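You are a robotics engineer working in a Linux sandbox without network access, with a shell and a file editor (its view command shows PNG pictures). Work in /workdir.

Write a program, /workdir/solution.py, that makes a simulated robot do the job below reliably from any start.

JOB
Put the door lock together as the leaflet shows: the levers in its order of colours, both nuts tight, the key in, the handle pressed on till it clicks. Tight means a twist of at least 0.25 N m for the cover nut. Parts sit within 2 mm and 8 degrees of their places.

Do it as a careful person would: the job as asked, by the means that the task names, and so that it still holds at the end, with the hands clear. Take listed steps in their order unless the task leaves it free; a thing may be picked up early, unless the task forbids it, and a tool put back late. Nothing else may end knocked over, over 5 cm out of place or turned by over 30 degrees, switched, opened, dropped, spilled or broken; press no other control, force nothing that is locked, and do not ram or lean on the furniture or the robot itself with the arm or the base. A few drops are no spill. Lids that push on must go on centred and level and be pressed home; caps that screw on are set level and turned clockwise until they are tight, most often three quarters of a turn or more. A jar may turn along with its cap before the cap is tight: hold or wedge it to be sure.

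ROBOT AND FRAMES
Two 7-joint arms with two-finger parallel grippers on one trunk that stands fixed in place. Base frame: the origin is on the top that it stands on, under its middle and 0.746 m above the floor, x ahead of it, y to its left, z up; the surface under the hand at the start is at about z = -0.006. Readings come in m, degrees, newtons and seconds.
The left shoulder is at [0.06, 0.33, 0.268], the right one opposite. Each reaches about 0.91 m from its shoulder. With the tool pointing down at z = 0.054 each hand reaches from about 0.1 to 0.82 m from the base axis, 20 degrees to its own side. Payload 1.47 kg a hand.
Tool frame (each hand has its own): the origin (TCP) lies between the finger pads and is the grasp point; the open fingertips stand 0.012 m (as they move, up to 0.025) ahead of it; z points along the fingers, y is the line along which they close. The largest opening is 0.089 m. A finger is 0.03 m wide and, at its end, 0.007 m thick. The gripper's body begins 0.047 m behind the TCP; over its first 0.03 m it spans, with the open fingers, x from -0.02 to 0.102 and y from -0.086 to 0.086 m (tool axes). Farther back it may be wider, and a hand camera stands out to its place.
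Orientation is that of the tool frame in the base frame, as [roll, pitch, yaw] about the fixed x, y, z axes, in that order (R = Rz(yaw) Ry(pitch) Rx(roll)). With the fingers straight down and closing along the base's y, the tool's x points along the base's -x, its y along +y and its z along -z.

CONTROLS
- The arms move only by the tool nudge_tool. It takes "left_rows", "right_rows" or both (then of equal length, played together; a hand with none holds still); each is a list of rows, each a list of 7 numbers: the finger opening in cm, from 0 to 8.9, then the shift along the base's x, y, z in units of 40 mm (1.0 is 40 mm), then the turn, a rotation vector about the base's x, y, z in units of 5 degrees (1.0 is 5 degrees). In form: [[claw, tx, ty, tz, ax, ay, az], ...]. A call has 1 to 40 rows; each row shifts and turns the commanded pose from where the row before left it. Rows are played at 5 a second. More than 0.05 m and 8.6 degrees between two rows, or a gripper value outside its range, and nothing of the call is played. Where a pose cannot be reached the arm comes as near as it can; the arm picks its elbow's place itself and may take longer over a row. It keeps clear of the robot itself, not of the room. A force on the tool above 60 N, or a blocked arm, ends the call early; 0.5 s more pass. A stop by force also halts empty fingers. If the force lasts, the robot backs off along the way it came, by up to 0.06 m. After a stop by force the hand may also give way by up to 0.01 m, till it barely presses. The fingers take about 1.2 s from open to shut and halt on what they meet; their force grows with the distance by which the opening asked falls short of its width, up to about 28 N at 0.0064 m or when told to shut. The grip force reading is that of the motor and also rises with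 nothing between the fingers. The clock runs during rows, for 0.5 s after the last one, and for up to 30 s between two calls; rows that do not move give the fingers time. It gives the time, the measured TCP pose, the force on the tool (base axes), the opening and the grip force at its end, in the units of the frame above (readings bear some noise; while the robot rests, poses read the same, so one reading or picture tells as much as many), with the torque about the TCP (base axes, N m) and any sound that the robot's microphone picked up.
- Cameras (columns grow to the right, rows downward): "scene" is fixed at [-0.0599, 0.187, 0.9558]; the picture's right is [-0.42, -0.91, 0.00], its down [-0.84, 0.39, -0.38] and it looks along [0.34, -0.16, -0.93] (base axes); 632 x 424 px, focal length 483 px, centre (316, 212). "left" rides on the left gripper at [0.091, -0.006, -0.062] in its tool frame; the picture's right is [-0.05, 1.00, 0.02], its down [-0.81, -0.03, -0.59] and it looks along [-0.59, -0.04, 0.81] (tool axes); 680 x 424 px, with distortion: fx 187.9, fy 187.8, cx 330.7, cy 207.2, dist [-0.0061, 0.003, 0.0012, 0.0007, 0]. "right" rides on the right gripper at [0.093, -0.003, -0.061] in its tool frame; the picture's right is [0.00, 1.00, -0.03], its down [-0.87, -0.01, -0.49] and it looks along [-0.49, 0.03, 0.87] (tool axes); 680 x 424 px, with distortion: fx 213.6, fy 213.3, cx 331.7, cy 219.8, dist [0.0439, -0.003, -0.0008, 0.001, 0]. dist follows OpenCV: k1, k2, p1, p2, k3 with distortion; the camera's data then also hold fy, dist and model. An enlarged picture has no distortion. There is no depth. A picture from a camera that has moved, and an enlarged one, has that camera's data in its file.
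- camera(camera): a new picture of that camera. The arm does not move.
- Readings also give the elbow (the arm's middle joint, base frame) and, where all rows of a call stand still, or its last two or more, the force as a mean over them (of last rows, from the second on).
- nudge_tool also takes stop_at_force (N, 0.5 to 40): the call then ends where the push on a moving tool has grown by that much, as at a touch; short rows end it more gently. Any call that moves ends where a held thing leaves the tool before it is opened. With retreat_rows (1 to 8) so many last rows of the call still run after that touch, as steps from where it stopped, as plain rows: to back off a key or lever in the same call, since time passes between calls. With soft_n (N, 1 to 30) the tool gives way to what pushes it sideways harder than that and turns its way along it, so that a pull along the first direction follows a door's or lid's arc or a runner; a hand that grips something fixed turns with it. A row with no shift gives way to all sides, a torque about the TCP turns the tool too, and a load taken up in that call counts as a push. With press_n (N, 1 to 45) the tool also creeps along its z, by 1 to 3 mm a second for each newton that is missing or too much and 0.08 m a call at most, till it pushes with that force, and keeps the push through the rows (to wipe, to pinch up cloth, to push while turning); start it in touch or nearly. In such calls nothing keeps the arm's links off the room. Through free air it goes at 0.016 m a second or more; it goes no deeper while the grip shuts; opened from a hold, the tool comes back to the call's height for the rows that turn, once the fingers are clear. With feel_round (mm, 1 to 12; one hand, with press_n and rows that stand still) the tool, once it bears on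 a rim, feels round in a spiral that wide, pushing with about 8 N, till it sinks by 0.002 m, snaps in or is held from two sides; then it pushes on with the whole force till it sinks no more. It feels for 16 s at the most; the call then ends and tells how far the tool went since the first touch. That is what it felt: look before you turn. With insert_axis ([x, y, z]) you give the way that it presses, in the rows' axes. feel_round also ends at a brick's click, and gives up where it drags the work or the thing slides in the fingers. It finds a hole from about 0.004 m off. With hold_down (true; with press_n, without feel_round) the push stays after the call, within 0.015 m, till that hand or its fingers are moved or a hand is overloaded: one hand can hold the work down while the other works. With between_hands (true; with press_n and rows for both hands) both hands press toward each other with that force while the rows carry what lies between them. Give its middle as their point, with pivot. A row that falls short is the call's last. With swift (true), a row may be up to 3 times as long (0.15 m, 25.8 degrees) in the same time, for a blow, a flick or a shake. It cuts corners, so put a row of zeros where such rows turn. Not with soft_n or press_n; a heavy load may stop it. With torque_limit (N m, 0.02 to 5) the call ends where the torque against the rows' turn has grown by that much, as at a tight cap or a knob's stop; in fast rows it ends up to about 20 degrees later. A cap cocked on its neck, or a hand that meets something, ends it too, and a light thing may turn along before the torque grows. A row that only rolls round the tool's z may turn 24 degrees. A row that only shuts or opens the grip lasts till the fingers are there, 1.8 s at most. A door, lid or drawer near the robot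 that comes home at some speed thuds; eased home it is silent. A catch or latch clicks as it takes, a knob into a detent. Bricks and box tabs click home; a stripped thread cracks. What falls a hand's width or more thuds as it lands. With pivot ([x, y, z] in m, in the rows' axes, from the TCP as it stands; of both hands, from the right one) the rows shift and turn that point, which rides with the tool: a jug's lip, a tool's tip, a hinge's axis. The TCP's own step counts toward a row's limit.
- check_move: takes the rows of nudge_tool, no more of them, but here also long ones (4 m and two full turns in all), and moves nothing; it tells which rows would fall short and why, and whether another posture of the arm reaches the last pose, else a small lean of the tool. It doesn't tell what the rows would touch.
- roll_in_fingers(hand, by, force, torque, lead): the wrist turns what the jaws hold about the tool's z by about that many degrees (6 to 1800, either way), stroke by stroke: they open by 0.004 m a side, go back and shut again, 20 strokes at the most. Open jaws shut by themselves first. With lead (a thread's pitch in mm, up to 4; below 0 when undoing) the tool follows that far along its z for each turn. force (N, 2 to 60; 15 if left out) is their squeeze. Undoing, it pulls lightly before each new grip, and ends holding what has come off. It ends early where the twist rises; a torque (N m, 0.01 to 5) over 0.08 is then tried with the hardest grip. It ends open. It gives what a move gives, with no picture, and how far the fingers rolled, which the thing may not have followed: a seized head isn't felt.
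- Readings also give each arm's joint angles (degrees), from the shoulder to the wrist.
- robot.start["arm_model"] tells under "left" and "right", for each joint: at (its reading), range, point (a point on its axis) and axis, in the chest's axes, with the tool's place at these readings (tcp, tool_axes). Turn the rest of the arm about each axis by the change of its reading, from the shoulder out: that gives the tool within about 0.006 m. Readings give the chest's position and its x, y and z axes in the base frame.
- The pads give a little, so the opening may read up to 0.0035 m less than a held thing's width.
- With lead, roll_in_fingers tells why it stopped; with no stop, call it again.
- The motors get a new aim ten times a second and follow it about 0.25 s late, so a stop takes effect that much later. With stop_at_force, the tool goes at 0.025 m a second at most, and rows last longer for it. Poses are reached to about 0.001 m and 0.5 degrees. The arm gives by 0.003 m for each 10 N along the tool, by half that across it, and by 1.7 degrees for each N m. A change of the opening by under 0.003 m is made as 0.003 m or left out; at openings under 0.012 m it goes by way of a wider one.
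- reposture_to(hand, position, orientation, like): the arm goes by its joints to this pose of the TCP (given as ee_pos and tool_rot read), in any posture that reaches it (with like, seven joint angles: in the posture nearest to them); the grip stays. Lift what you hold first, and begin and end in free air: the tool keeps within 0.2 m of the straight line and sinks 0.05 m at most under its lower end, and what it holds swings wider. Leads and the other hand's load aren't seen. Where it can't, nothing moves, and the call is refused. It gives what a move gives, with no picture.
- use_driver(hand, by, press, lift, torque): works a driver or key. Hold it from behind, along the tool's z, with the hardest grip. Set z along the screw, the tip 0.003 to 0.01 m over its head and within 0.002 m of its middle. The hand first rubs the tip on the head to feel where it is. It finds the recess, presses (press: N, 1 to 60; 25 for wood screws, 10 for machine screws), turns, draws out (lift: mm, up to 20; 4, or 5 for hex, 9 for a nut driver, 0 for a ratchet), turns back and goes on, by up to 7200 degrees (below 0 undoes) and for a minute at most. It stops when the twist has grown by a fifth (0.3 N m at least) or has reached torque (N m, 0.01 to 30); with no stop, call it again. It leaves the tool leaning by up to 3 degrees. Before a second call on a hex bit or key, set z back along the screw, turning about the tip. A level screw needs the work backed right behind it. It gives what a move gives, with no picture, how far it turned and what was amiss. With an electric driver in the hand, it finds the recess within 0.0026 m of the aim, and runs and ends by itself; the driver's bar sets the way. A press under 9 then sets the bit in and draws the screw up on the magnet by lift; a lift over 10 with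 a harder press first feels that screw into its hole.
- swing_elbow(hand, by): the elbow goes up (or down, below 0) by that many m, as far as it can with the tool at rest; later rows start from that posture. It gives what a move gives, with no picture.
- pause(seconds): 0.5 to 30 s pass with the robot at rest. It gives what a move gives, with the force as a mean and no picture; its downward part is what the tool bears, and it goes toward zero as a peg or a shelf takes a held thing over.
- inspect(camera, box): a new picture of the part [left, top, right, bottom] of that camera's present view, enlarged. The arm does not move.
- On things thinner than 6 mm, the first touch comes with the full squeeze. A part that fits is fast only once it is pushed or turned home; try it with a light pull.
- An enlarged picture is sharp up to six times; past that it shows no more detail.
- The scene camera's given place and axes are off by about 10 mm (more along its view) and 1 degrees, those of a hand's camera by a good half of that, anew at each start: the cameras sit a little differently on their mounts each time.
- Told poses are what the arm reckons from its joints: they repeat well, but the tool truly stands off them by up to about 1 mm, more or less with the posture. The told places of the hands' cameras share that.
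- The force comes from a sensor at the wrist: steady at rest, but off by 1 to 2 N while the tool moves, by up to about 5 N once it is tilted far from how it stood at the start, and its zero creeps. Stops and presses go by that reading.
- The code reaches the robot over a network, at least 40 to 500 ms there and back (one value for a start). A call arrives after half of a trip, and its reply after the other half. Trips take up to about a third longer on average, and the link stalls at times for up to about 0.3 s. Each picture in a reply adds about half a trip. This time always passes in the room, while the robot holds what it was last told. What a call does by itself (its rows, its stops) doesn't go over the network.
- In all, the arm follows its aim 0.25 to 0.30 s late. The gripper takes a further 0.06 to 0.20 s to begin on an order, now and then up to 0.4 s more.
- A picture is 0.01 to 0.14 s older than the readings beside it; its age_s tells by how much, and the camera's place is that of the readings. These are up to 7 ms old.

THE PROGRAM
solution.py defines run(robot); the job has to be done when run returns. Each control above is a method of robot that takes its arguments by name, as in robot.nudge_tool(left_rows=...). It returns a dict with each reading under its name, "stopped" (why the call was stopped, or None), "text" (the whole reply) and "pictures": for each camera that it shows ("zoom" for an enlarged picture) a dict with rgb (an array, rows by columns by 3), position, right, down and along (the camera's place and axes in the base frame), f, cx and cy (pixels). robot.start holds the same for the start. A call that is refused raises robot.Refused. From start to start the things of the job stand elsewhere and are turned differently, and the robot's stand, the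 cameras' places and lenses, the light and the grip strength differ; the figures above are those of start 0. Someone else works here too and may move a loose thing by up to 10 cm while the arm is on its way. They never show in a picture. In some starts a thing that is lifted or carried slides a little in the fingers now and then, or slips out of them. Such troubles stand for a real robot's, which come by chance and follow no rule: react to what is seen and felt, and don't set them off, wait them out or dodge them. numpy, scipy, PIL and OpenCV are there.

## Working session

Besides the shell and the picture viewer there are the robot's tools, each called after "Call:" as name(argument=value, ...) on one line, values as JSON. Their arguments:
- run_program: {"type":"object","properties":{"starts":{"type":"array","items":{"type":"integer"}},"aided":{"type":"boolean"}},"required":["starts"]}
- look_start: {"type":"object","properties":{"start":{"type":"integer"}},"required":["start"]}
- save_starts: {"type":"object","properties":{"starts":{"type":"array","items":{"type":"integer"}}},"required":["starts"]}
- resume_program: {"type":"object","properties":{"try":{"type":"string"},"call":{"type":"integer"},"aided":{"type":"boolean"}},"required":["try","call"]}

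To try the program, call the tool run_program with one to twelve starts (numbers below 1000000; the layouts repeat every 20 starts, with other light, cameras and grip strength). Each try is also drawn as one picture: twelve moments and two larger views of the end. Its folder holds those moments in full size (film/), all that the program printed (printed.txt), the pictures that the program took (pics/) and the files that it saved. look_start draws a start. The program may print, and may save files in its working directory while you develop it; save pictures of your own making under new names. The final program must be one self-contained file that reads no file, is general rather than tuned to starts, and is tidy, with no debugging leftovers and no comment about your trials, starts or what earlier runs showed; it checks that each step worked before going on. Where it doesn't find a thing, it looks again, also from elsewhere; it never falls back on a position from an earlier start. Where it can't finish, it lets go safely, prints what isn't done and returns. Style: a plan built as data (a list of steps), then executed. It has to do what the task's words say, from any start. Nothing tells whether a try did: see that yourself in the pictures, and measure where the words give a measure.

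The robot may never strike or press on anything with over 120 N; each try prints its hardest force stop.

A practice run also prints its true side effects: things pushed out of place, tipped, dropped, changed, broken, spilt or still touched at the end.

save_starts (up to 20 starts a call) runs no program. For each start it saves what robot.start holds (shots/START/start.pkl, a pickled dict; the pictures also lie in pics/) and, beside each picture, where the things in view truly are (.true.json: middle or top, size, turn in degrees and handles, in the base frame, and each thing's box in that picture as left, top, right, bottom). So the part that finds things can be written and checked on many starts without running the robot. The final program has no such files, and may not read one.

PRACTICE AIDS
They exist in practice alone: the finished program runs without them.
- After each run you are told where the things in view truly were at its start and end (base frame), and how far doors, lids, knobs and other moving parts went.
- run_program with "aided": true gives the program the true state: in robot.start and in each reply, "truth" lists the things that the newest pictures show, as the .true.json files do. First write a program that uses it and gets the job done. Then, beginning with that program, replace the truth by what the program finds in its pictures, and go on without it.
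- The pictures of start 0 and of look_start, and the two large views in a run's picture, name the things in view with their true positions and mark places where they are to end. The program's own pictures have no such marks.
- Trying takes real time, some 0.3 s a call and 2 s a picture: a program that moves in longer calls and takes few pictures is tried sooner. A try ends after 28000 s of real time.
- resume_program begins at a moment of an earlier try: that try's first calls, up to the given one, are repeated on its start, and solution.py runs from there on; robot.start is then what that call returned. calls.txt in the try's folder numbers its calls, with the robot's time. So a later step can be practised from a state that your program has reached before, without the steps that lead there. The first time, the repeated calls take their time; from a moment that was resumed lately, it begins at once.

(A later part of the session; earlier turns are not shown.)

View /workdir/dev/a.png

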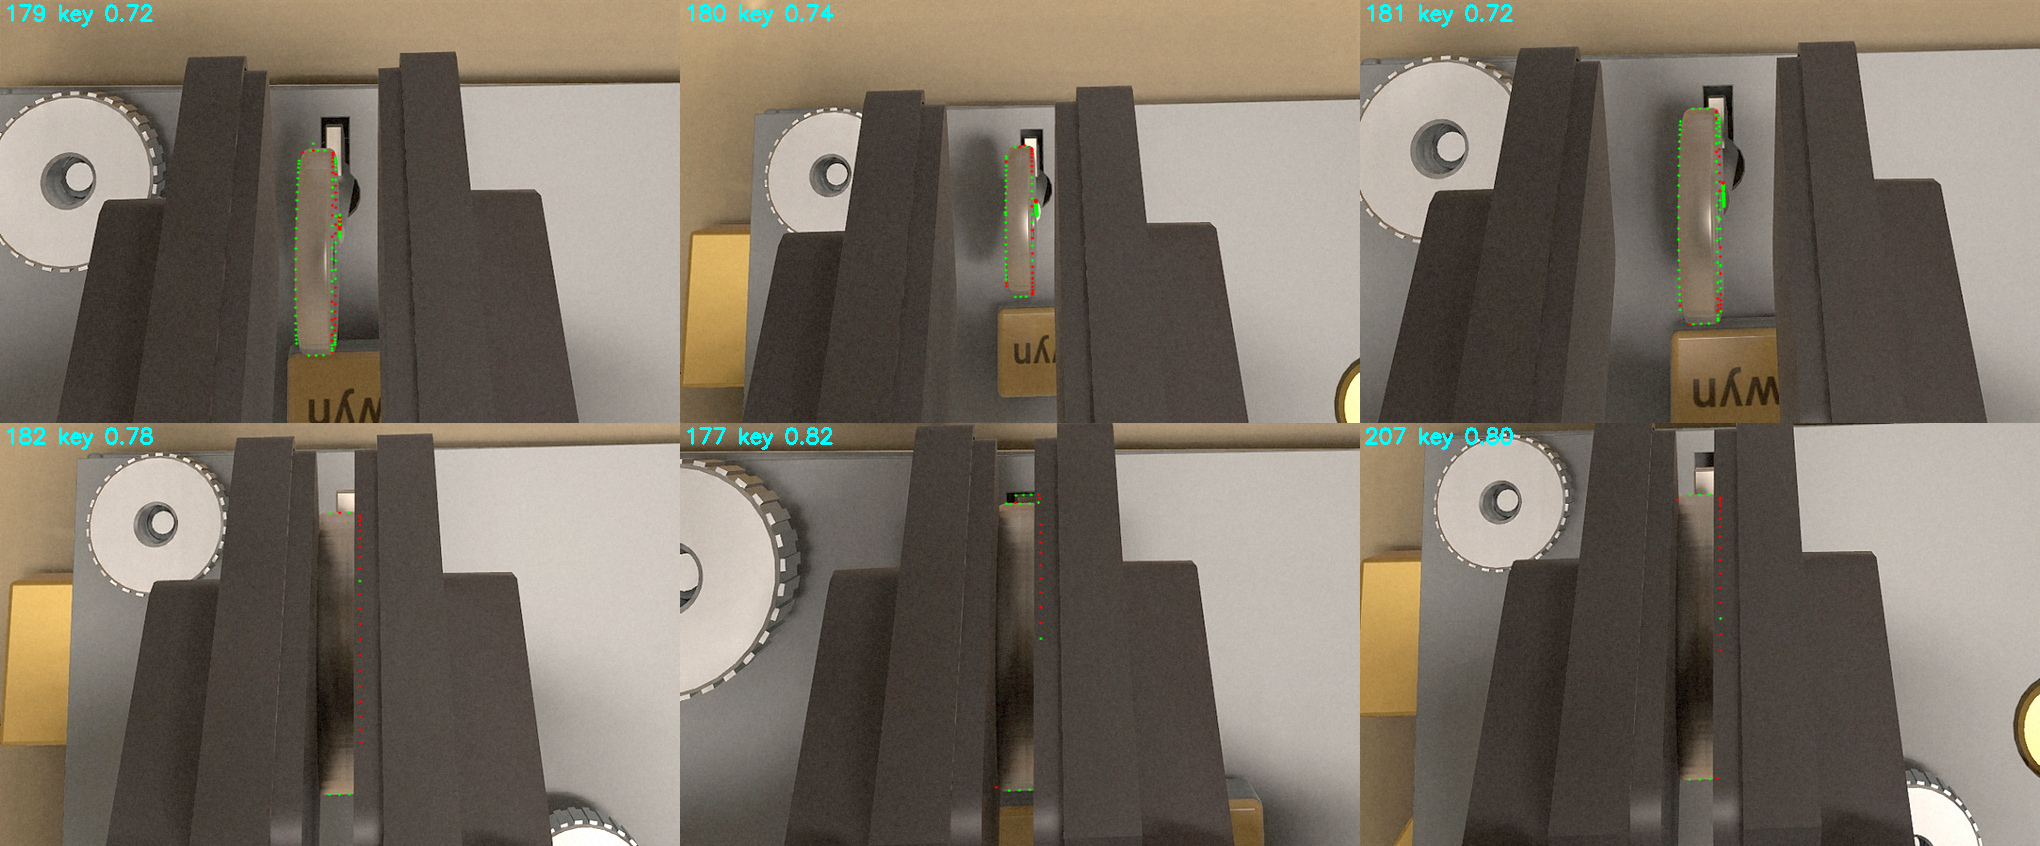

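```bash
cd /workdir && grep -H -E "(FITTED|LOOSE) (key|spindle|handle|rose)" runs/0[2-4]*/log.txt | cut -c6-120; grep -n "KEYWAY\|HUB" src/35_drawings.py | head; grep -n -B8 -A14 "fourth lever is not" runs/045_start108/log.txt | cut -c1-220; grep -n -B6 -A10 "fourth lever is not" runs/045_start115/log.txt | cut -c1-220;  grep -n -B6 -A14 "met something" runs/045_start115/log.txt | cut -c1-220
```

```text
027_start31/log.txt:PRINT FITTED key [-0.29 -0.12 -0.01] [-0.04  0.29  1.17]
027_start31/log.txt:PRINT FITTED spindle [ 0.2   0.88 -0.01] [ 0.27  0.07 -0.2 ]
027_start31/log.txt:PRINT FITTED rose [ 0.05 -0.26  0.18] [-0.11  0.14  0.  ]
027_start31/log.txt:PRINT FITTED handle [ 0.48  0.06 -0.  ] [-0.25 -0.04  1.04]
031_start45/log.txt:PRINT FITTED key [ 0.7  -0.17 -0.  ] [ 0.12 -0.32  1.81]
034_start45/log.txt:   FITTED key [ 0.34  0.14  0.01 -0.09 -0.21 -1.03]
034_start45/log.txt:   FITTED spindle [ 0.2  -0.6  -0.   -0.07 -0.04 -0.22]
034_start45/log.txt:   FITTED rose [ 0.61  0.18  0.12 -0.11  0.11  0.02]
037_start62/log.txt:   FITTED key [-0.81 -0.15  0.03  0.26  0.81 -0.6 ]
037_start62/log.txt:   FITTED spindle [ 0.65  0.23 -0.03  0.06  0.69  0.39]
037_start62/log.txt:   FITTED rose [ 0.15 -0.21 -0.04  0.06 -0.11  0.05]
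037_start62/log.txt:   FITTED handle [-1.59 -0.04  1.69 -0.25 -1.92  0.91]
044_start78/log.txt:   FITTED key [-0.19 -0.14  0.04  0.04  0.37 -0.69]
044_start78/log.txt:   FITTED spindle [ 0.55  0.14 -0.02  0.06  0.29 -0.15]
044_start78/log.txt:   FITTED rose [-0.25 -0.22  0.17  0.08 -0.02  0.01]
044_start78/log.txt:   FITTED handle [ 0.28 -0.21  3.5  -0.68 -4.15  0.42]
045_start100/log.txt:   FITTED key [ 0.3  -0.25  0.01 -0.18 -0.06 -0.41]
045_start100/log.txt:   FITTED spindle [ 0.25 -0.11 -0.01 -0.02  0.58 -0.07]
045_start100/log.txt:   FITTED rose [ 0.48  0.23  0.26 -0.    0.19  0.07]
045_start100/log.txt:   FITTED handle [ 0.57 -0.2   3.56 -0.58 -4.05  0.13]
045_start108/log.txt:   LOOSE key [ 2.93  3.14 -0.   -0.85 -0.1   0.38]
045_start108/log.txt:   LOOSE key [ 2.93  3.14 -0.   -0.85 -0.1   0.38]
045_start108/log.txt:   LOOSE key [-3.43  0.79  0.01 -0.53  0.04 -0.37]
045_start108/log.txt:   LOOSE key [-3.43  0.79  0.01 -0.53  0.04 -0.37]
045_start115/log.txt:   FITTED key [ 0.35  0.1   0.04 -0.24 -0.41  0.07]
045_start115/log.txt:   FITTED spindle [ 0.35  0.03 -0.01 -0.16  0.03 -0.12]
045_start115/log.txt:   FITTED rose [-0.08  0.13 -0.01 -0.01 -0.09  0.01]
045_start115/log.txt:   FITTED handle [-0.01 -0.05  3.34 -0.16 -3.94 -0.28]
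4:HUB, PIVOT, KEYWAY = (-50.23, 7.74), (-9.57, -11.64), (17.5, -34.3)
45:    shape += turned([(12.79, FLOOR), (12.79, 8.32), (10.77, 8.32), (9.63, 7.11), (9.63, FLOOR)], *HUB)
46:    shape += turned([(6.76, FLOOR), (6.76, 6.87), (5.29, 6.87), (3.33, 5.05), (3.33, FLOOR)], *KEYWAY)
94:    x, y = KEYWAY
96:    holes = [disc(10.0, *HUB, 36), keyhole] + [disc(3.5, *stud, 14) for stud in STUDS]
307-      fit72 v98 case: 0.63 seen 1638 [-0.48  0.    0.09 -0.   -0.02 -0.08] 0.1s 
308-      fit73 v99 third lever: 0.83 seen 187 [-1.    0.27  0.15  0.03  0.33 -0.17] 0.0s 
309-   FITTED third lever [-1.01  0.34  0.28  0.03  0.33 -0.17]
310-== set_in fourth lever call 269 cpu 67
311-   choose left [42.  0.  0.  0.  0.  0.] lean 0 at [ 303. -102.   12.    0.    0.  -77.]
312-   #270 t469 l repos [ 358.6 -197.   159.1] g30.4 F [-0.2  0.4  1.1] [-48.  47. -31.  64.  34.  91.   5.] cl110  
313-   #271 t471 l repos [ 312.4 -143.3  127.6] g30.4 F [-0.3 -0.3 -0.2] [-63.  19.   1. 110.  -1.  51.  16.] cl114  
314-      fit74 v100 fourth lever: 0.31 seen 199 [  0.99   8.51  -0.15   0.    -0.1  -12.17] 1.0s 
315:PRINT Setback: the fourth lever is not where it should be.
316-   #273 t475 l repos [ 360.5 -103.3  191.8] g30.4 F [-0.5 -0.2 -1.5] [-36.  20.  -8.  99. -27.  73. 116.] cl128  
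317-   #274 t478 l nudge [ 361.  -102.5  191.8] g88.8 F [-0.5  0.  -1.5]  
318-   cand fourth lever 0.92(317,-100,12 y-76 t0) 0.52(317,-101,-2 y-75 t0) 1s
319-   #279 t482 l repos [ 374.4 -100.7  127. ] g88.8 F [-0.3  0.1 -1.6] [-25.  28. -21. 101. -21.  65. 115.] cl115  
320-   #280 t484 l nudge [ 351.1 -114.9  142.7] g88.8 F [-0.2 -0.3 -1.5]  
321-   #282 t485 l nudge [372.3 -69.3 120.2] g88.8 F [-0.6 -0.4 -1.3]  
322-   #284 t487 l nudge [ 400.4 -117.3  117.2] g88.8 F [-1.  -0.4 -1.5]  
323-      fit75 v107 fourth lever: 0.90 seen 648 [-0.06  0.05 -0.61 -0.05 -0.08 -0.01] 0.0s CONFIRM
324-   choose left [42.  0.  0.  0.  0.  0.] lean 0 at [ 317. -100.   12.   -0.   -0.  -76.]
325-   #286 t489 l repos [ 388.6 -108.3  168.9] g88.8 F [-1.   0.  -1.2] [-25.  28. -22.  93. -18.  72. 114.] cl124  
326-   #287 t492 l repos [ 327.  -140.7  127.3] g88.8 F [ 0.1 -0.6  0.2] [-56.  20.  -4. 109.   2.  52.  15.] cl126  
327-      fit76 v108 fourth lever: 0.89 seen 200 [ 0.36 -0.12  0.53  0.03  0.16 -0.03] 0.0s 
328-   #289 t494 l nudge [ 327.  -141.   127.4] g36.8 F [ 0.  -0.2  0. ]  
329-   #290 t498 l nudge [ 327.3 -140.9   55. ] g36.8 F [ 0.1  0.  -0.2] {'stop_at_force': 6} 
319-      fit76 v104 third lever: 0.82 seen 192 [-0.48 -0.07  0.16 -0.01  0.18  0.22] 0.0s 
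320-   FITTED third lever [-0.48 -0.16  0.22 -0.01  0.18  0.22]
321-== set_in fourth lever call 279 cpu 74
322-   choose left [40.  0.  0.  0.  0.  0.] lean 0 at [354. 167.   8.  -0.  -0. -93.]
323-   #280 t511 l repos [352.3 125.7 123.2] g29.6 F [0.  0.2 0.7] [-43. -12.   8. 149.   2.  43.  56.] cl132  
324-      fit77 v105 fourth lever: 0.24 seen 206 [ 0.06  3.51 -0.1  -0.02 -0.03  0.64] 0.9s 
325:PRINT Setback: the fourth lever is not where it should be.
326-   #282 t516 l repos [365.1 188.4 208.2] g29.6 F [0.3 0.5 0. ] [ -8. -14.  -0. 137. -27.  74. 124.] cl132  
327-   #283 t518 l nudge [365.5 188.7 208. ] g88.7 F [ 0.2  0.2 -0.1]  
328-   cand fourth lever 0.90(366,165,7 y-92 t0) 0.55(367,167,-7 y-92 t0) 0.31(365,134,7 y88 t0) 0.31(364,121,7 y87 t0) 1s
329-   #288 t522 l repos [378.1 187.3 142. ] g88.7 F [-0.2  0.1 -0.3] [-18.  -6.  10. 140. -29.  64. 128.] cl130  
330-   #289 t524 l nudge [364.2 162.7 158.9] g88.7 F [-0.1  0.4 -0.2]  
331-   #291 t526 l nudge [361.3 213.7 135.9] g88.7 F [-0.4  0.8 -0.1]  
332-   #293 t528 l nudge [409.1 185.2 133.3] g88.7 F [-0.1  0.8 -0.3]  
333-      fit78 v112 fourth lever: 0.88 seen 647 [-0.03  0.22 -0.2   0.08  0.03 -0.04] 0.0s CONFIRM
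334-   choose left [40.  0.  0.  0.  0.  0.] lean 0 at [367. 166.   8.   0.  -0. -93.]
335-   #295 t531 l repos [365.  126.1 122.5] g88.7 F [0.2 0.3 0.2] [-47. -10.  13. 147.   3.  43.  57.] cl132  
368-   #321 t574 l repos [296.5 351.  593.4] g29.6 F [0.3 1.1 0.7] [  5. -20.   0.  70.  -0. 130.  -0.] cl132  
369-   #322 t577 r repos [ 447.7 -134.9  488.5] g29.6 F [-0.1 -0.2  0.2] [ 11.   0.  16.  72.  -0. 107.  37.] cl41  
370-   #323 t580 r repos [268.4 311.  124.3] g29.6 F [ 0.5 -0.2  0.2] [72. 47.  0. 65. -0. 68. 72.] cl88  
371-      fit88 v122 spacer: 0.72 seen 165 [ 0.58 -0.73 -0.03  0.   -0.02 -0.01] 0.0s 
372-   #325 t583 r nudge [267.5 311.9 122.9] g26.5 F [ 0.1  0.  -0.1]  
373-   #326 t587 r nudge [268.2 311.9  63.5] g26.5 F [ 0.2 -0.7  0.1] {'stop_at_force': 6} stopped in row 16 (right hand) TOUCH
374:PRINT Setback: the hand met something over the spacer.
375-   #327 t589 r nudge [267.7 311.  117.5] g26.5 F [ 0.1  0.1 -0.3]  
376-   choose right [0. 0. 1. 0. 0. 0.] lean 0 at [268. 311.  -7.   0.  -0. -75.]
377-   #328 t594 r repos [268.3 310.2 123. ] g26.5 F [ 0.1 -0.1  0.1] [ 78.  48. -10.  65.   8.  68. 144.] cl80  
378-      fit89 v123 spacer: 0.74 seen 165 [ 0.33 -0.32  0.    0.01 -0.03  0.02] 0.0s 
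379-   #330 t599 r nudge [268.  310.5  38.1] g26.5 F [ 0.2  0.  -0.4] {'stop_at_force': 6} 
380-      fit90 v124 spacer: 0.77 seen 153 [-0.07  0.09 -0.14  0.01 -0.07  0.02] 0.0s 
381-   #332 t601 r pause [267.9 310.7  38.5] g26.5 F [ 0.3  0.  -0.2] {'seconds': 0.6} 
382-   #333 t602 r nudge [268.1 310.9  26.3] g26.5 F [ 0.5 -0.1  0. ] {'stop_at_force': 5} 
383-   #334 t608 r nudge [268.3 310.5  17.1] g26.5 F [0.3 0.1 0.5] {'stop_at_force': 3} stopped in row 19 (right hand) TOUCH
384-   #335 t609 r nudge [268.2 310.5  17.3] g15.3 F [ 0.  -0.1  0.4]  
385-   #336 t611 r nudge [268.2 310.4  62.2] g15.3 F [ 0.2 -0.3 -0.1]  
386-   #337 t613 r pause [268.2 310.5  62.3] g15.3 F [ 0.3 -0.2  0. ] {'seconds': 0.6} 
387-   #338 t615 r nudge [268.5 310.  118.7] g15.3 F [0. 0. 0.]  
388-      fit91 v125 spacer: 0.67 seen 138 [ 0.53 -0.01 -0.2   0.01 -0.56 -0.  ] 0.9s 
```

```bash
cd /workdir && cat src/35_drawings.py
```

```text
# ---------------------------------------------------------------- the hand and the lock's parts, at nominal size

FLOOR, RIM, LID = 2.73, 24.57, 27.5
HUB, PIVOT, KEYWAY = (-50.23, 7.74), (-9.57, -11.64), (17.5, -34.3)
STUDS = (-17.32, 23.23), (55.32, -37.83)
STUMP = (-21.23, 0.0)
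LEVER_THICKNESS = 2.75
THREAD, PITCH = 6.3, 1.0
STAND_TOP, HANDLE_TOP, SPRING_RADIUS = 20.7, 53.65, 5.65
LEAFLET_SLOPE = rotation(0, 60)
LEAFLET_LABELS = (103.6, 240.3), (173.9, 240.3), (-178.6, 147.9), (-108.4, 147.9)


def fingertip(gap):
    """How far the fingertips stand ahead of the tool's origin at this opening."""
    return np.sqrt(55 ** 2 - (gap / 2 - 8.935) ** 2) - 30.04


def draw_fingers(gap):
    finger = (prism(rounded(1.4, 38.8, -14.6, 14.6, 2.85), 0, 2.05)
              + prism(rounded(0, 40, -15.85, 15.85, 4), 2.05, 7, skip=range(4, 11))
              + solid([rectangle(17, 50, -11, 11)], 7, 12.7) + solid([rectangle(37, 80, -19, 19)], 2, 24))
    finger = finger.moved(pose(0, gap / 2, fingertip(gap), 90) @ rotation(1, 90))
    return finger + finger.moved(pose(yaw=180))


def hand_boxes(gap):
    """Low and high corners of the boxes that enclose the hand's half on the side of positive y."""
    tip, y = fingertip(gap), gap / 2
    wedge = [[(-16, y, tip - 50), (16, y + 7.7 + 0.45 * up, tip - up)] for up in range(0, 36, 3)]
    return np.array(wedge + [[(-20, y, tip - 50), (20, y + 24, tip - 34)], [(-20, 0, -80), (20, y + 42, tip - 50)],
                             [(-20, 0, -100), (102, 45, -47)]])


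def draw_case():
    walls = [(-72.5, -50.3), (69.94, -50.3), (69.94, -47.6), (-69.8, -47.6), (-69.8, 47.6), (69.94, 47.6),
             (69.94, 50.3), (-72.5, 50.3)]
    shape = box(-72.5, 72.5, -50.3, 50.3, 0, FLOOR) + prism(walls, FLOOR, RIM, skip=(1, 5))
    for *outline, top in ((69.94, 72.5, -50.3, -26.98, RIM), (69.94, 72.5, 3.61, 19.53, RIM),
                          (69.94, 72.5, 42.46, 50.3, RIM), (-5.43, 3.92, 31.2, 35.0, 12.12),
                          (-5.43, 3.92, 42.37, 46.3, 12.12), (22.95, 27.04, 19.54, 32.58, 20.62),
                          (30.16, 53.25, 16.7, 19.9, 12.47), (30.16, 53.25, 32.5, 34.9, 12.47),
                          (30.16, 53.25, 19.9, 32.5, 8.42)):
        shape += box(*outline, FLOOR, top, 0.33)
    shape += turned([(12.79, FLOOR), (12.79, 8.32), (10.77, 8.32), (9.63, 7.11), (9.63, FLOOR)], *HUB)
    shape += turned([(6.76, FLOOR), (6.76, 6.87), (5.29, 6.87), (3.33, 5.05), (3.33, FLOOR)], *KEYWAY)
    shape += turned([(2.92, FLOOR), (2.92, 22.39), (1.75, 24.44)], *PIVOT)
    shape += turned([(1.92, FLOOR), (1.92, 15.16), (0.97, 17.12)], -42.51, 30.02)
    for stud in STUDS:
        shape += turned([(4.26, FLOOR), (4.26, RIM), (2.93, RIM), (2.93, 37.78), (1.95, 39.45)], *stud)
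    return shape


def draw_latch():
    head = [(0, -10.25), (6.76, -10.25), (6.76, -13.24), (12.47, -13.24), (12.47, -10.25), (18.06, -10.25),
            (29.63, 8.0), (29.63, 10.25), (12.47, 10.25), (12.47, 13.24), (6.76, 13.24), (6.76, 10.25), (0, 10.25)]
    return (prism(head, 0, 18.8, radius=0.4) + box(-117.6, 0, 5.04, 10.25, 0, 7.5, 0.3)
            + box(-117.6, -112.35, -5.6, 5.04, 0, 12.3, 0.3))


def draw_dead_bolt():
    tail = [(-72.5, -9.61), (-44.68, -9.61), (-41.74, -5.82), (-28.03, -5.82), (-25.16, -11.53), (0, -11.53),
            (0, 11.51), (-72.5, 11.51)]
    return (box(0, 33.5, -14.56, 14.56, 0, 19.1, 1.2) + prism(tail, 0, 3.45, [rectangle(-65.42, -47.76, -3.5, 3.5)])
            + turned([(2.25, 3.45), (2.25, 16.5), (1.17, 19.55)], *STUMP))


def draw_follower():
    return (turned([(9.16, 0), (9.16, 23.68), (8.23, 24.75)]) + marking(rectangle(-4.15, 4.15, -4.15, 4.15), 24.75)
            + box(-3.78, 3.78, 8.5, 25.1, 6.2, 12.45, 1.0).weighted(2))


def draw_spring():
    turns = np.linspace(0, 10, 420)
    x = np.interp(turns, (0, 1.2, 8.8, 10), (-12.3, -11.26, 11.26, 12.3))
    coil = tube(np.c_[x, 4.8 * np.cos(2 * np.pi * turns), 4.8 * np.sin(2 * np.pi * turns)], 0.8).moved(rotation(0, 250))
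    return coil + solid([disc(4.0)], -12, 12).moved(rotation(1, 90))


def draw_lever():
    """The belly and the gate differ from lever to lever, and are left out."""
    outline = [(-7.6, -6.7), (-2.8, -11.5), (13.53, -12.45), (20.25, -9.5), (34, -9.5), (40.8, -12.45),
               (51.2, -12.45), (53.15, 0), (51.2, 12.45), (-2.8, 11.5), (-7.6, 6.7)]
    holes = [rectangle(27, 33.5, -5.2, 4.45), rectangle(37.2, 44.7, -3.45, 3.45), disc(3.7, n=12)]
    return (prism(outline, 0, LEVER_THICKNESS, holes, skip=(2, 3, 4, 12, 18))
            + marking(rectangle(7.28, 24.7, -8.53, 10.85), LEVER_THICKNESS).weighted(0.5))


def draw_spacer():
    return turned([(7.78, 0.37), (7.78, 5.23), (7.41, 5.6), (3.83, 5.6), (3.24, 5.0), (3.24, 0.59)])


def draw_cover():
    x, y = KEYWAY
    keyhole = [*disc(3.77, x, y, 12)[np.r_[10:12, 0:9]], (x - 2.16, -45.8), (x + 2.16, -45.8)]
    holes = [disc(10.0, *HUB, 36), keyhole] + [disc(3.5, *stud, 14) for stud in STUDS]
    return (prism(rectangle(-72.5, 72.5, -50.3, 50.3), 0, LID - RIM, holes)
            + box(-8.63, 24.0, -13.38, 1.75, LID - RIM, 12.1, 0.6))


def draw_nut():
    return turned([(11.45, 7.8), (11.45, 18.2), (11.2, 19.0), (3.78, 19.0), (3.15, 18.4), (3.15, 7.8)])


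def draw_key():
    bow = prism(disc(12.13, n=60), -2.3, 2.3, radius=1.1) + rod((0, 0, -1.8), (0, 0, 1.8), 12.13).weighted(3)
    shank = rod((0, 0, 0), (0, 0, 48), 2.86) + solid([disc(2.8)], 0, 48)
    return bow.moved(pose(z=61.2) @ rotation(1, 90)) + shank + box(-1.5, 1.5, -11.25, -2, 5, 17.5, 0.3)


def draw_spindle():
    return box(-3.84, 3.84, -3.84, 3.84, 0, 56.7, 0.7)


def draw_rose():
    return turned([(20.3, 0), (20.3, 6.11), (18.85, 7.82), (6.89, 7.82), (5.89, 6.82), (5.89, 1.0)])


def draw_handle():
    radius, height, curve, length = 8.9, 44.75, 10.5, 107.15
    angles = np.linspace(0, np.pi / 2, 19)
    outward = np.c_[np.cos(angles), 0 * angles, np.sin(angles)]
    path = curve * outward + (-curve, 0, height - curve)
    bend = tube(path, radius)
    for a in np.radians(np.arange(-60, 61, 6)):
        normals, ring = np.cos(a) * outward + (0, np.sin(a), 0), np.sin(a) * outward - (0, np.cos(a), 0)
        bend += edge_rows(path[1:], ring[1:], normals[:-1], normals[1:], radius)
    bar = (rod((0, 0, curve), (0, 0, length), radius) + solid([disc(8.7)], curve, length)
           + turned([(radius, length - 0.1), (radius, length)]))
    collar = turned([(8.25, 0), (9.25, 1), (9.25, 26.2), (radius, 27.2)]).weighted(2)
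    neck = rod((0, 0, 27.2), (0, 0, height - curve), radius) + solid([disc(8.7)], 1, height - curve / 2)
    return collar + neck + bend + bar.moved(pose(z=height) @ rotation(1, -90))


def draw_stand():
    sockets = [rectangle(-73.2, -62, -23.9, -12.7), rectangle(-18.5, -11, -30.6, -13.8)]
    return (prism(rectangle(-91.8, 91.8, -40.4, 51.8), 0, STAND_TOP, sockets)
            + box(34, 62.7, -28.3, -24.7, STAND_TOP, 23.7) + box(34, 62.7, -11.9, -8.3, STAND_TOP, 23.7)
            + box(-32.75, -23.3, 24, 44.3, STAND_TOP, 56.3))


def draw_leaflet():
    """The sheet, its grid of panels, and the finished lock in its last panel."""
    frames = [rectangle(-220, 220, 3.6, 320.4), rectangle(122.1, 197.9, 25.7, 80)]
    frames += [rectangle(-211.4, 211.4, 12.1, 288.2), rectangle(-211.4, 211.4, 104.3, 196.4)]
    frames += [rectangle(-141, -70.5, 12.1, 288.2), rectangle(0, 141, 104.3, 288.2), rectangle(70.5, 211.4, 12.1, 288.2)]
    return sum((marking(frame, 0, 3.0) for frame in frames), Shape()).moved(LEAFLET_SLOPE)
```

```bash
cd /workdir && for s in 108 115; do awk '/== set_in third lever/{p=1} /== set_in fourth/{p=0} p' runs/045_start$s/log.txt | cut -c1-200 | head -24; done; awk '/== set_in follower/{p=1} /== set_in spring/{p=0} p' runs/045_start115/log.txt | cut -c1-200 | head -22
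```

```text
== set_in third lever call 241 cpu 64
   choose left [42.  0.  0.  0.  0.  0.] lean 0 at [ 242. -114.   12.   -0.    0.  -78.]
   #242 t424 l repos [ 346.4 -203.1  166. ] g30.4 F [-0.4  0.5  0.7] [-49.  45. -32.  66.  34.  90.   3.] cl94  
   #243 t427 l repos [ 251.4 -154.7  126.7] g30.4 F [ 0.  -0.4 -0.2] [-65.  16.  -4. 114.   2.  50.   8.] cl62  
      fit65 v91 third lever: 0.87 seen 213 [ 1.68  8.68  0.47 -0.   -0.04  0.26] 1.1s 
   #245 t430 l nudge [ 251.3 -154.8  126.8] g36.3 F [ 0.  -0.2 -0.1]  
   #246 t434 l nudge [ 260.3 -154.9   54.7] g36.3 F [-0.4 -0.3  0.2] {'stop_at_force': 6} 
      fit66 v92 third lever: 0.90 seen 179 [ 0.37  0.13  0.06  0.01 -0.06 -0.05] 0.0s 
   #248 t436 l pause [ 260.2 -154.9   54.9] g36.3 F [ 0.1 -0.3 -0.1] {'seconds': 0.6} 
   #249 t437 l nudge [ 260.1 -155.3   42.6] g36.3 F [-0.1  0.   0.3] {'stop_at_force': 5} 
   #250 t441 l nudge [ 260.2 -155.3   36.1] g36.3 F [-0.1 -0.4  1. ] {'stop_at_force': 3} stopped in row 15 (left hand) TOUCH
   #251 t442 l nudge [ 260.1 -155.5   36.9] g24.4 F [-1.  -0.8  2. ]  
   #252 t445 l nudge [ 260.8 -154.7   81.2] g24.4 F [ 0.2  0.  -0.5]  
   #253 t446 l pause [ 260.8 -154.8   81. ] g24.4 F [ 0.2 -0.1 -0.5] {'seconds': 0.6} 
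   #254 t448 l nudge [ 260.8 -154.8  121.8] g24.4 F [ 0.  -0.1 -0.6]  
      fit67 v93 third lever: 0.81 seen 149 [-1.44 -0.5  -0.37  0.   -0.71  0.64] 0.0s 
      held [-1.42 -0.29  1.79  0.   -0.71  0.64] to seat [-156.38   61.96   90.32    0.09   -0.42    4.5 ]
   #256 t450 l repos [ 337.4 -131.3  165.3] g24.4 F [-0.4  0.7  0.5] [-53.  28. -14.  90.  18.  78.  12.] cl117  
   #257 t451 l repos [ 219.9 -318.9  127.3] g24.4 F [ 0.3 -0.2 -0.6] [-50.  55. -47.  66.  38.  74. -12.] cl10  
      fit68 v94 third lever: 0.81 seen 151 [-0.27 -0.02 -0.14 -0.02  0.01 -0.19] 0.0s 
      held [-1.69 -0.37  1.64 -0.01 -0.7   0.45] to seat [-1.05 -0.75 94.64 -0.21 -0.72  0.43]
      fit69 v95 case: 0.63 seen 1538 [-0.06 -0.09  0.23 -0.   -0.02 -0.01] 0.1s 
   #260 t454 l nudge [ 219.2 -320.7   60.6] g24.4 F [-0.7  0.5 -0.2]  
      fit70 v96 third lever: 0.79 seen 151 [-0.05 -0.01 -0.08 -0.03  0.2  -0.06] 0.0s 
== set_in third lever call 253 cpu 71
   choose left [40.  0.  0.  0.  0.  0.] lean 0 at [302. 167.   8.  -0.  -0. -93.]
   #254 t467 l repos [299.7 126.6 122.8] g29.6 F [-0.2  0.2  0.5] [-43. -21.   3. 157.   1.  44.  52.] cl132  
      fit68 v96 third lever: 0.88 seen 209 [ 0.21  6.3   0.67  0.02  0.09 -0.29] 1.1s 
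   #256 t470 l nudge [299.7 126.2 122.8] g35.7 F [-0.1  0.1  0.7]  
   #257 t474 l nudge [305.8 126.4  50.6] g35.7 F [-0.1  0.7  0.2] {'stop_at_force': 6} 
      fit69 v97 third lever: 0.90 seen 184 [ 0.38  0.04  0.08  0.01 -0.07  0.03] 0.0s 
   #259 t476 l pause [305.9 126.4  50.8] g35.7 F [-0.2  0.5  0.1] {'seconds': 0.6} 
   #260 t478 l nudge [305.7 126.4  38.9] g35.7 F [0.  0.5 0.1] {'stop_at_force': 5} 
   #261 t481 l nudge [306.4 126.1  32. ] g35.7 F [-0.5  0.5  0.7] {'stop_at_force': 3} stopped in row 14 (left hand) TOUCH
   #262 t483 l nudge [306.3 125.6  32.6] g23.5 F [-0.9  0.   2.4]  
   #263 t485 l nudge [306.1 125.9  77.4] g23.5 F [-0.6  0.1  0.2]  
   #264 t486 l pause [306.1 125.9  77.3] g23.5 F [-0.3  0.3  0.3] {'seconds': 0.6} 
   #265 t488 l nudge [306.1 125.7 118.2] g23.5 F [-0.2  0.1  0.4]  
      fit70 v98 third lever: 0.88 seen 157 [ 0.78 -0.21 -0.38  0.03 -0.43  0.22] 0.0s 
      held [ 0.78 -0.14  1.26  0.03 -0.43  0.22] to seat [-199.87   18.2    90.28   -0.17   -0.17    6.28]
   #267 t491 l repos [251.  -68.1 122.9] g23.5 F [0.3 0.5 0.2] [-68.   3.   4. 132.  -1.  45.  36.] cl89  
      fit71 v99 third lever: 0.85 seen 158 [-0.13 -0.   -0.09  0.04  0.1  -0.07] 0.0s 
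      held [ 0.66 -0.16  1.14  0.07 -0.34  0.15] to seat [ 0.1   0.01 94.77 -0.13 -0.12  0.24]
      fit72 v100 case: 0.64 seen 1558 [ 0.13 -0.1   0.1   0.   -0.02 -0.  ] 0.1s 
   #270 t495 l nudge [250.7 -68.2  56.6] g23.5 F [-0.4  0.6  0.1]  
      fit73 v101 third lever: 0.84 seen 158 [-0.    0.04 -0.05 -0.    0.2  -0.04] 0.0s 
      held [ 0.65 -0.14  1.03  0.07 -0.14  0.11] to seat [-0.06  0.23 28.41 -0.12  0.1   0.22]
      fit74 v102 case: 0.61 seen 1147 [-0.05  0.21  0.1  -0.02 -0.    0.06] 0.1s 
== set_in follower call 73 cpu 47
   choose left [ 0.  0. 16.  0.  0.  0.] lean 30 at [119. 266.  -7.   0.   0. -79.]
   #74 t149 l repos [132.1 234.5 135.8] g34.0 F [-0.5 -0.2  0.5] [-136.  -86.   63.  161.   42.  118.  -46.] cl32  
      fit17 v39 follower: 0.88 seen 229 [ 0.51 -0.05  0.27 -0.02  0.01  0.19] 0.0s 
   #76 t151 l nudge [132.2 234.4 135.9] g29.2 F [-0.1 -0.2  0.5]  
   #77 t155 l nudge [123.8 245.6  65.3] g29.2 F [-0.1  0.2  0.5] {'stop_at_force': 6} left hand out of reach, approached as far as the arm can: row 16 (row 16: the arm would meet the robot's body; sho
      fit18 v40 follower: 0.23 seen 218 [ -4.57  -1.06   0.16   0.02  -0.05 -10.47] 0.9s 
PRINT Setback: the follower is not where it should be.
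   #79 t159 l nudge [131.1 236.3 123. ] g29.2 F [-0.2  0.1 -0.3]  
   #80 t161 l repos [157.6 250.8 137.1] g29.2 F [0.  0.2 0.2] [-104.  -84.   54.  166.   41.  108.   10.] cl18  
   #81 t163 l repos [197.8 289.4 169.8] g29.2 F [0.1 0.  0.1] [-81. -72.  52. 158.  33. 104.  41.] cl35  
   #82 t165 l repos [203.1 292.7 257.8] g29.2 F [-0.1  0.1  0.1] [-64. -74.  42. 149.  16. 105.  87.] cl44  
   #83 t167 l repos [171.6 292.7 207.9] g29.2 F [-0.2  0.2  0.1] [-34. -59.  31. 160.   5.  98. 128.] cl18  
   #84 t169 l nudge [171.5 292.8 207.8] g88.7 F [-0.2  0.4  0.3]  
   cand follower 0.70(75,196,-7 y-76 t0) 0.53(75,196,-7 y101 t0) 0.51(75,196,-7 y-170 t0) 0.48(75,195,-7 y19 t0) 1s
   #89 t174 l repos [114.5 165.2 142.7] g88.7 F [ 0.  -0.1  0.1] [-127.  -45.   55.  154.   23.   87.  142.] cl41  
   #90 t176 l nudge [100.6 189.4 158.9] g88.4 F [-0.2  0.  -0.4]  
   #92 t178 l nudge [146.9 166.5 136.1] g88.7 F [0.2 0.5 0.4]  
   #94 t180 l nudge [ 97.8 139.5 133.9] g88.7 F [0.  0.  0.2]  
      fit19 v47 follower: 0.74 seen 680 [ 0.43 -0.68 -0.55 -0.02 -0.09 -2.99] 0.0s CONFIRM
   choose left [   0.    0.   20.   -0.   -0. -150.] lean -45 at [ 75. 196.  -8.  -0.  -0. -80.]
   #96 t184 l repos [ 80.2 189.3 144.6] g88.7 F [-0.1  0.1 -0.1] [-140.  -68.   75.  153.   27.   98.  118.] cl37  
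```

```bash
cd /workdir && grep -H -A1 -E "fit[0-9]+ v[0-9]+ (key|spindle)" runs/0{37_start62,44_start78,45_start100,45_start115}/log.txt | grep -v -E "^--|#[0-9]" | cut -c10-170 | sed 's/log.txt. *//' ; grep -h -A1 -E "== set_in (key|spindle|handle)" runs/0{37_start62,44_start78,45_start100,45_start115}/log.txt | grep choose
```

```text
start62/fit182 v238 key: 0.72 seen 83 [ 0.29  0.19 -0.01 -0.33  0.26  1.13] 0.8s 
start62/fit184 v240 key: 0.74 seen 89 [ 0.42 -0.14  0.01  0.34 -0.01  0.14] 0.0s 
start62/fit185 v241 key: 0.50 seen 43 [-0.03  3.64 -0.1   0.95  0.26  0.17] 0.8s 
start62/held [-3.38  0.04  0.32 -0.26  0.95  0.17] to seat [122.62 240.6   90.33   0.73   0.36  18.8 ]
start62/fit186 v242 key: 0.55 seen 45 [ 0.16 -3.04 -0.05  0.29  0.45  0.53] 0.8s 
start62/held [-0.26  0.34  0.21 -0.71  1.24  0.71] to seat [ -0.57   1.58 102.09   1.26   0.74   0.51]
start62/fit189 v245 key: 0.56 seen 45 [-0.02 -0.04 -0.   -0.    0.03  0.16] 0.8s 
start62/held [-0.22  0.32  0.21 -0.73  1.24  0.86] to seat [-0.04 -1.63 39.17  0.01  0.02  0.02]
start62/fit192 v248 key: 0.67 seen 36 [ 0.01  0.01 -0.   -0.   -0.04  0.11] 0.8s 
start62/held [-0.23  0.33  0.21 -0.69  1.24  0.98] to seat [ 0.07 -1.13  9.63 -0.03 -0.05  0.04]
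start62/fit193 v249 key: 0.70 seen 29 [-0.13  0.6   0.04 -0.16  0.22 -0.1 ] 0.8s 
start62/held [-0.87  0.24  0.26 -0.91  1.07  0.88] to seat [-0.67  1.08 -0.92 -0.18  0.24 -0.05]
start62/fit195 v251 key: 0.72 seen 65 [-0.29 -0.32  0.03  0.26  0.81 -0.6 ] 0.0s 
start62/FITTED key [-0.81 -0.15  0.03  0.26  0.81 -0.6 ]
start62/fit197 v253 spindle: 0.85 seen 44 [ 0.07  0.06 -0.01 -0.03  0.08 -1.1 ] 0.0s 
start62/fit199 v255 spindle: 0.87 seen 51 [ 0.01 -0.12 -0.    0.06 -0.02  0.08] 0.0s 
start62/fit200 v256 spindle: 0.80 seen 52 [-0.71  0.25  0.01  0.04  0.09 -0.1 ] 0.0s 
start62/held [-0.69  0.24  0.07  0.04  0.09 -0.1 ] to seat [143.44 177.94  94.56  -0.27   0.36  18.05]
start62/fit201 v257 spindle: 0.79 seen 52 [ 0.01  0.07 -0.06 -0.19  0.1  -0.04] 0.0s 
start62/held [-0.66  0.36  0.01 -0.15  0.18 -0.14] to seat [ -0.62   0.19 101.44  -0.09   0.17  -0.16]
start62/fit204 v260 spindle: 0.80 seen 52 [-0.02  0.02  0.03 -0.06 -0.04 -0.06] 0.0s 
start62/held [-0.69  0.4   0.04 -0.2   0.14 -0.2 ] to seat [-1.07 -0.21 40.11 -0.12  0.14  0.08]
start62/fit208 v264 spindle: 0.72 seen 39 [ 0.99  0.2  -0.03  0.06  0.69  0.39] 0.7s 
start62/FITTED spindle [ 0.65  0.23 -0.03  0.06  0.69  0.39]
start62/fit214 v270 spindle: 0.83 seen 39 [-0.49  0.   -0.01  0.21 -0.28  0.13] 0.0s 
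start62/fit217 v273 spindle: 0.82 seen 18 [ 0.15  0.11 -0.   -0.   -0.   -0.45] 0.0s 
start62/fit225 v281 spindle: 0.83 seen 32 [-0.38 -0.54 -0.    0.56  0.11  0.07] 0.0s 
start62/fit228 v284 spindle: 0.80 seen 21 [-0.09 -0.21  0.    0.17 -0.01  0.16] 0.0s 
start78/fit158 v185 key: 0.77 seen 50 [ 0.39 -0.41  0.05  0.62  0.3   0.88] 0.0s 
start78/fit160 v187 key: 0.74 seen 76 [ 0.16 -0.13  0.01  0.21 -0.24 -0.85] 0.0s 
start78/fit161 v188 key: 0.69 seen 51 [-0.14  0.49 -0.07  0.02  0.18  0.01] 0.8s 
start78/held [ 0.49  0.09  0.24  0.18 -0.02  0.01] to seat [185.1  226.51  89.41  -0.21   0.32  14.68]
start78/fit162 v189 key: 0.66 seen 51 [-0.02  0.02 -0.03  0.05  0.03  0.01] 0.9s 
start78/held [ 0.49  0.11  0.22  0.21 -0.08  0.02] to seat [ -0.76   0.98 102.1   -0.15   0.21  -0.16]
start78/fit165 v192 key: 0.73 seen 51 [ 0.02  0.17  0.04  0.17 -0.02 -0.01] 0.0s 
start78/held [ 0.61  0.09  0.26  0.18 -0.25  0.01] to seat [-0.45  0.33 39.99  0.24  0.05 -0.36]
start78/fit169 v196 key: 0.78 seen 68 [ 0.05 -0.17  0.04  0.04  0.37 -0.69] 0.0s 
start78/FITTED key [-0.19 -0.14  0.04  0.04  0.37 -0.69]
start78/fit171 v198 spindle: 0.76 seen 41 [ 0.    0.05  0.02 -0.06  0.01  0.6 ] 0.0s 
start78/fit173 v200 spindle: 0.77 seen 46 [-0.1   0.01  0.02 -0.02 -0.24  0.07] 0.0s 
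start78/fit174 v201 spindle: 0.62 seen 49 [ 0.62 -0.03 -0.24  0.07  1.51 -0.01] 0.8s 
start78/held [ 1.01 -0.05  0.22  0.07  1.51 -0.01] to seat [203.49 171.03  93.62  -0.43   1.56  14.13]
start78/fit175 v202 spindle: 0.72 seen 47 [ 0.04 -0.08 -0.08  0.12  0.19  0.02] 0.0s 
start78/held [ 1.1  -0.15  0.14  0.19  1.7   0.  ] to seat [  0.61  -0.03 102.3    0.17   1.59   0.15]
start78/fit178 v205 spindle: 0.71 seen 47 [ 0.   -0.04 -0.04  0.23  0.06  0.03] 0.8s 
start78/held [ 1.11 -0.25  0.1   0.43  1.76  0.03] to seat [-0.2   1.09 40.03  0.21  0.1  -0.26]
start78/fit182 v209 spindle: 0.85 seen 38 [ 0.69  0.11 -0.02  0.06  0.29 -0.15] 0.0s 
start78/FITTED spindle [ 0.55  0.14 -0.02  0.06  0.29 -0.15]
start78/fit188 v215 spindle: 0.84 seen 39 [-0.14  0.    0.    0.19  0.18 -0.03] 0.0s 
start78/fit191 v218 spindle: 0.79 seen 17 [ 0.1   0.15 -0.   -0.01  0.13 -0.03] 0.0s 
start78/fit201 v228 spindle: 0.71 seen 33 [-0.12 -0.23 -0.    0.25  0.1   0.31] 0.1s 
start78/fit204 v231 spindle: 0.70 seen 24 [-0.11 -0.1   0.   -0.02 -0.07  0.05] 0.1s 
start100/fit164 v186 key: 0.71 seen 69 [ 0.14 -0.14  0.02  0.17  0.03 -1.88] 0.8s 
start100/fit166 v188 key: 0.69 seen 75 [ 0.33 -0.25  0.03  0.29  0.01 -0.18] 0.8s 
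start100/fit167 v189 key: 0.72 seen 40 [-0.06  0.51 -0.04 -0.02  0.06  0.01] 0.0s 
start100/held [0.52 0.04 0.61 0.06 0.02 0.01] to seat [229.5   56.73  91.65   0.16  -0.24 -42.49]
start100/fit168 v190 key: 0.70 seen 39 [-0.04  0.1   0.01  0.11  0.03  0.  ] 0.8s 
start100/held [ 0.59  0.08  0.62  0.09 -0.08  0.01] to seat [ -1.11   1.6  102.6    0.18   0.23  -0.16]
start100/fit171 v193 key: 0.55 seen 40 [ 0.02 -0.02  0.02  0.13  0.02  0.01] 0.8s 
start100/held [ 0.54  0.05  0.63  0.11 -0.21  0.02] to seat [ 0.14  0.64 39.62  0.25  0.15  0.26]
start100/fit175 v197 key: 0.64 seen 68 [ 0.26 -0.13  0.01 -0.18 -0.06 -0.41] 0.8s 
start100/FITTED key [ 0.3  -0.25  0.01 -0.18 -0.06 -0.41]
start100/fit177 v199 spindle: 0.68 seen 43 [-0.2  -0.15  0.01 -0.03 -0.31  1.55] 0.7s 
start100/fit179 v201 spindle: 0.66 seen 50 [ 0.06 -0.01  0.01 -0.04  0.07  0.09] 0.7s 
start100/fit180 v202 spindle: 0.78 seen 49 [-0.78 -0.17 -0.15  0.37  0.46  0.02] 0.7s 
start100/held [-0.65 -0.27  0.39  0.37  0.46  0.02] to seat [258.9   48.87  96.12   0.41  -0.1  -42.53]
start100/fit181 v203 spindle: 0.77 seen 49 [-0.05  0.   -0.    0.15 -0.19  0.07] 0.0s 
start100/held [-0.75 -0.31  0.39  0.52  0.27  0.09] to seat [ -0.09   0.52 101.75   0.88   0.18  -0.04]
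start100/fit184 v206 spindle: 0.78 seen 50 [ 0.21 -0.   -0.01  0.02 -0.25  0.17] 0.0s 
start100/held [-0.6  -0.32  0.38  0.55  0.02  0.25] to seat [ 1.13 -0.1  40.58  0.05 -0.4   0.11]
start100/fit188 v210 spindle: 0.78 seen 39 [ 0.55 -0.1  -0.01 -0.02  0.58 -0.07] 0.0s 
start100/FITTED spindle [ 0.25 -0.11 -0.01 -0.02  0.58 -0.07]
start100/fit194 v216 spindle: 0.80 seen 38 [ 0.08 -0.09  0.01  0.28 -0.22 -0.33] 0.0s 
start100/fit197 v219 spindle: 0.75 seen 16 [-0.11 -0.09  0.    0.02 -0.1  -0.28] 0.0s 
start100/fit207 v229 spindle: 0.72 seen 32 [-0.16 -0.32  0.    0.12 -0.26 -0.02] 0.1s 
start100/fit210 v232 spindle: 0.62 seen 21 [ 0.14 -0.15  0.    0.03 -0.01 -0.1 ] 0.1s 
start115/fit174 v208 key: 0.73 seen 67 [ 0.32 -0.06  0.    0.12  0.22  1.28] 0.0s 
start115/fit176 v210 key: 0.74 seen 73 [ 0.15  0.01  0.    0.01 -0.06  0.39] 0.0s 
start115/fit177 v211 key: 0.59 seen 51 [-0.22  0.32 -0.12 -0.21  0.17  0.14] 0.7s 
start115/held [0.38 0.18 1.19 0.17 0.21 0.14] to seat [139.56 184.15  92.58  -0.52  -0.17   0.27]
start115/fit178 v212 key: 0.60 seen 62 [-0.06  0.3  -0.02 -0.08  0.04  0.06] 0.8s 
start115/held [0.7  0.24 1.16 0.21 0.29 0.21] to seat [ -1.66  -0.15 103.22  -0.26   0.24   0.37]
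start115/fit181 v215 key: 0.73 seen 58 [-0.24 -0.12 -0.08 -0.11 -0.24  0.29] 0.0s 
start115/held [ 0.61  0.54  1.08 -0.03  0.4   0.5 ] to seat [-0.04 -0.18 39.79 -0.36  0.05  0.58]
start115/fit185 v219 key: 0.79 seen 65 [ 0.09  0.26  0.03 -0.24 -0.41  0.07] 0.0s 
start115/FITTED key [ 0.35  0.1   0.04 -0.24 -0.41  0.07]
start115/fit187 v221 spindle: 0.77 seen 44 [ 0.11  0.15  0.01 -0.12  0.22 -0.66] 0.0s 
start115/fit189 v223 spindle: 0.73 seen 51 [-0.07  0.04  0.    0.09 -0.18 -0.88] 0.0s 
start115/fit190 v224 spindle: 0.79 seen 52 [ 1.29  0.35 -0.02 -0.11  0.89  0.31] 0.7s 
start115/held [ 1.51  0.38  0.01 -0.11  0.89  0.31] to seat [156.14 142.32  97.71  -0.2    0.78   0.38]
start115/fit191 v225 spindle: 0.81 seen 52 [-0.04  0.05 -0.05 -0.14 -0.11  0.03] 0.0s 
start115/held [ 1.44  0.46 -0.04 -0.25  0.77  0.33] to seat [  0.13   1.05 101.61  -0.23   1.09   0.39]
start115/fit194 v228 spindle: 0.78 seen 52 [-0.09  0.01 -0.06 -0.17 -0.02  0.15] 0.0s 
start115/held [ 1.34  0.51 -0.1  -0.42  0.75  0.48] to seat [-0.27  0.04 39.45 -0.15  0.15  0.12]
start115/fit198 v232 spindle: 0.78 seen 39 [ 0.37  0.11 -0.01 -0.16  0.03 -0.12] 0.0s 
start115/FITTED spindle [ 0.35  0.03 -0.01 -0.16  0.03 -0.12]
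start115/fit204 v238 spindle: 0.86 seen 39 [-0.24 -0.03  0.    0.16 -0.11 -0.2 ] 0.0s 
start115/fit207 v241 spindle: 0.78 seen 18 [-0.16  0.02 -0.   -0.01  0.04  0.04] 0.0s 
start115/fit215 v249 spindle: 0.70 seen 34 [-0.01 -0.55 -0.01  0.38  0.04 -0.04] 0.1s 
start115/fit218 v252 spindle: 0.77 seen 24 [ 0.08 -0.1  -0.    0.04 -0.03  0.03] 0.0s 
   choose right [  0.   0.  52.   0.   0. -90.] lean -20 at [ 377. -650.    4.   -0.   -0.  -94.]
   choose right [ 0.  0. 43.  0.  0.  0.] lean 0 at [ 380. -596.    4.   -0.   -0.  -94.]
   choose right [-12.   0.  31.   0.   0.   0.] lean 0 at [ 425. -736.   22.    0.    0.  -93.]
   choose left [ 0.  0. 52.  0.  0. 90.] lean 0 at [ 344. -157.    2.    0.    0.  -80.]
   choose left [ 0.  0. 43.  0.  0.  0.] lean 0 at [ 335. -105.    3.    0.   -0.  -79.]
   choose left [-12.   0.  31.   0.   0.   0.] lean 0 at [ 400. -211.   19.    0.   -0.  -88.]
   choose left [ 0.  0. 54.  0.  0. 90.] lean 0 at [ 383. -201.   -2.    0.   -0. -112.]
   choose left [ 0.  0. 44.  0.  0.  0.] lean 0 at [ 399. -148.   -2.    0.   -0. -119.]
   choose left [-12.   0.  32.   0.   0.   0.] lean 0 at [ 425. -276.   16.    0.   -0. -102.]
   choose left [ 0.  0. 51.  0.  0. 90.] lean 0 at [ 399. -213.   -4.   -0.    0.  -98.]
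   choose left [ 0.  0. 42.  0.  0.  0.] lean 0 at [ 405. -161.   -4.    0.    0. -109.]
   choose right [-12.   0.  31.   0.   0.   0.] lean 0 at [ 441. -299.   13.   -0.   -0.  -97.]
```

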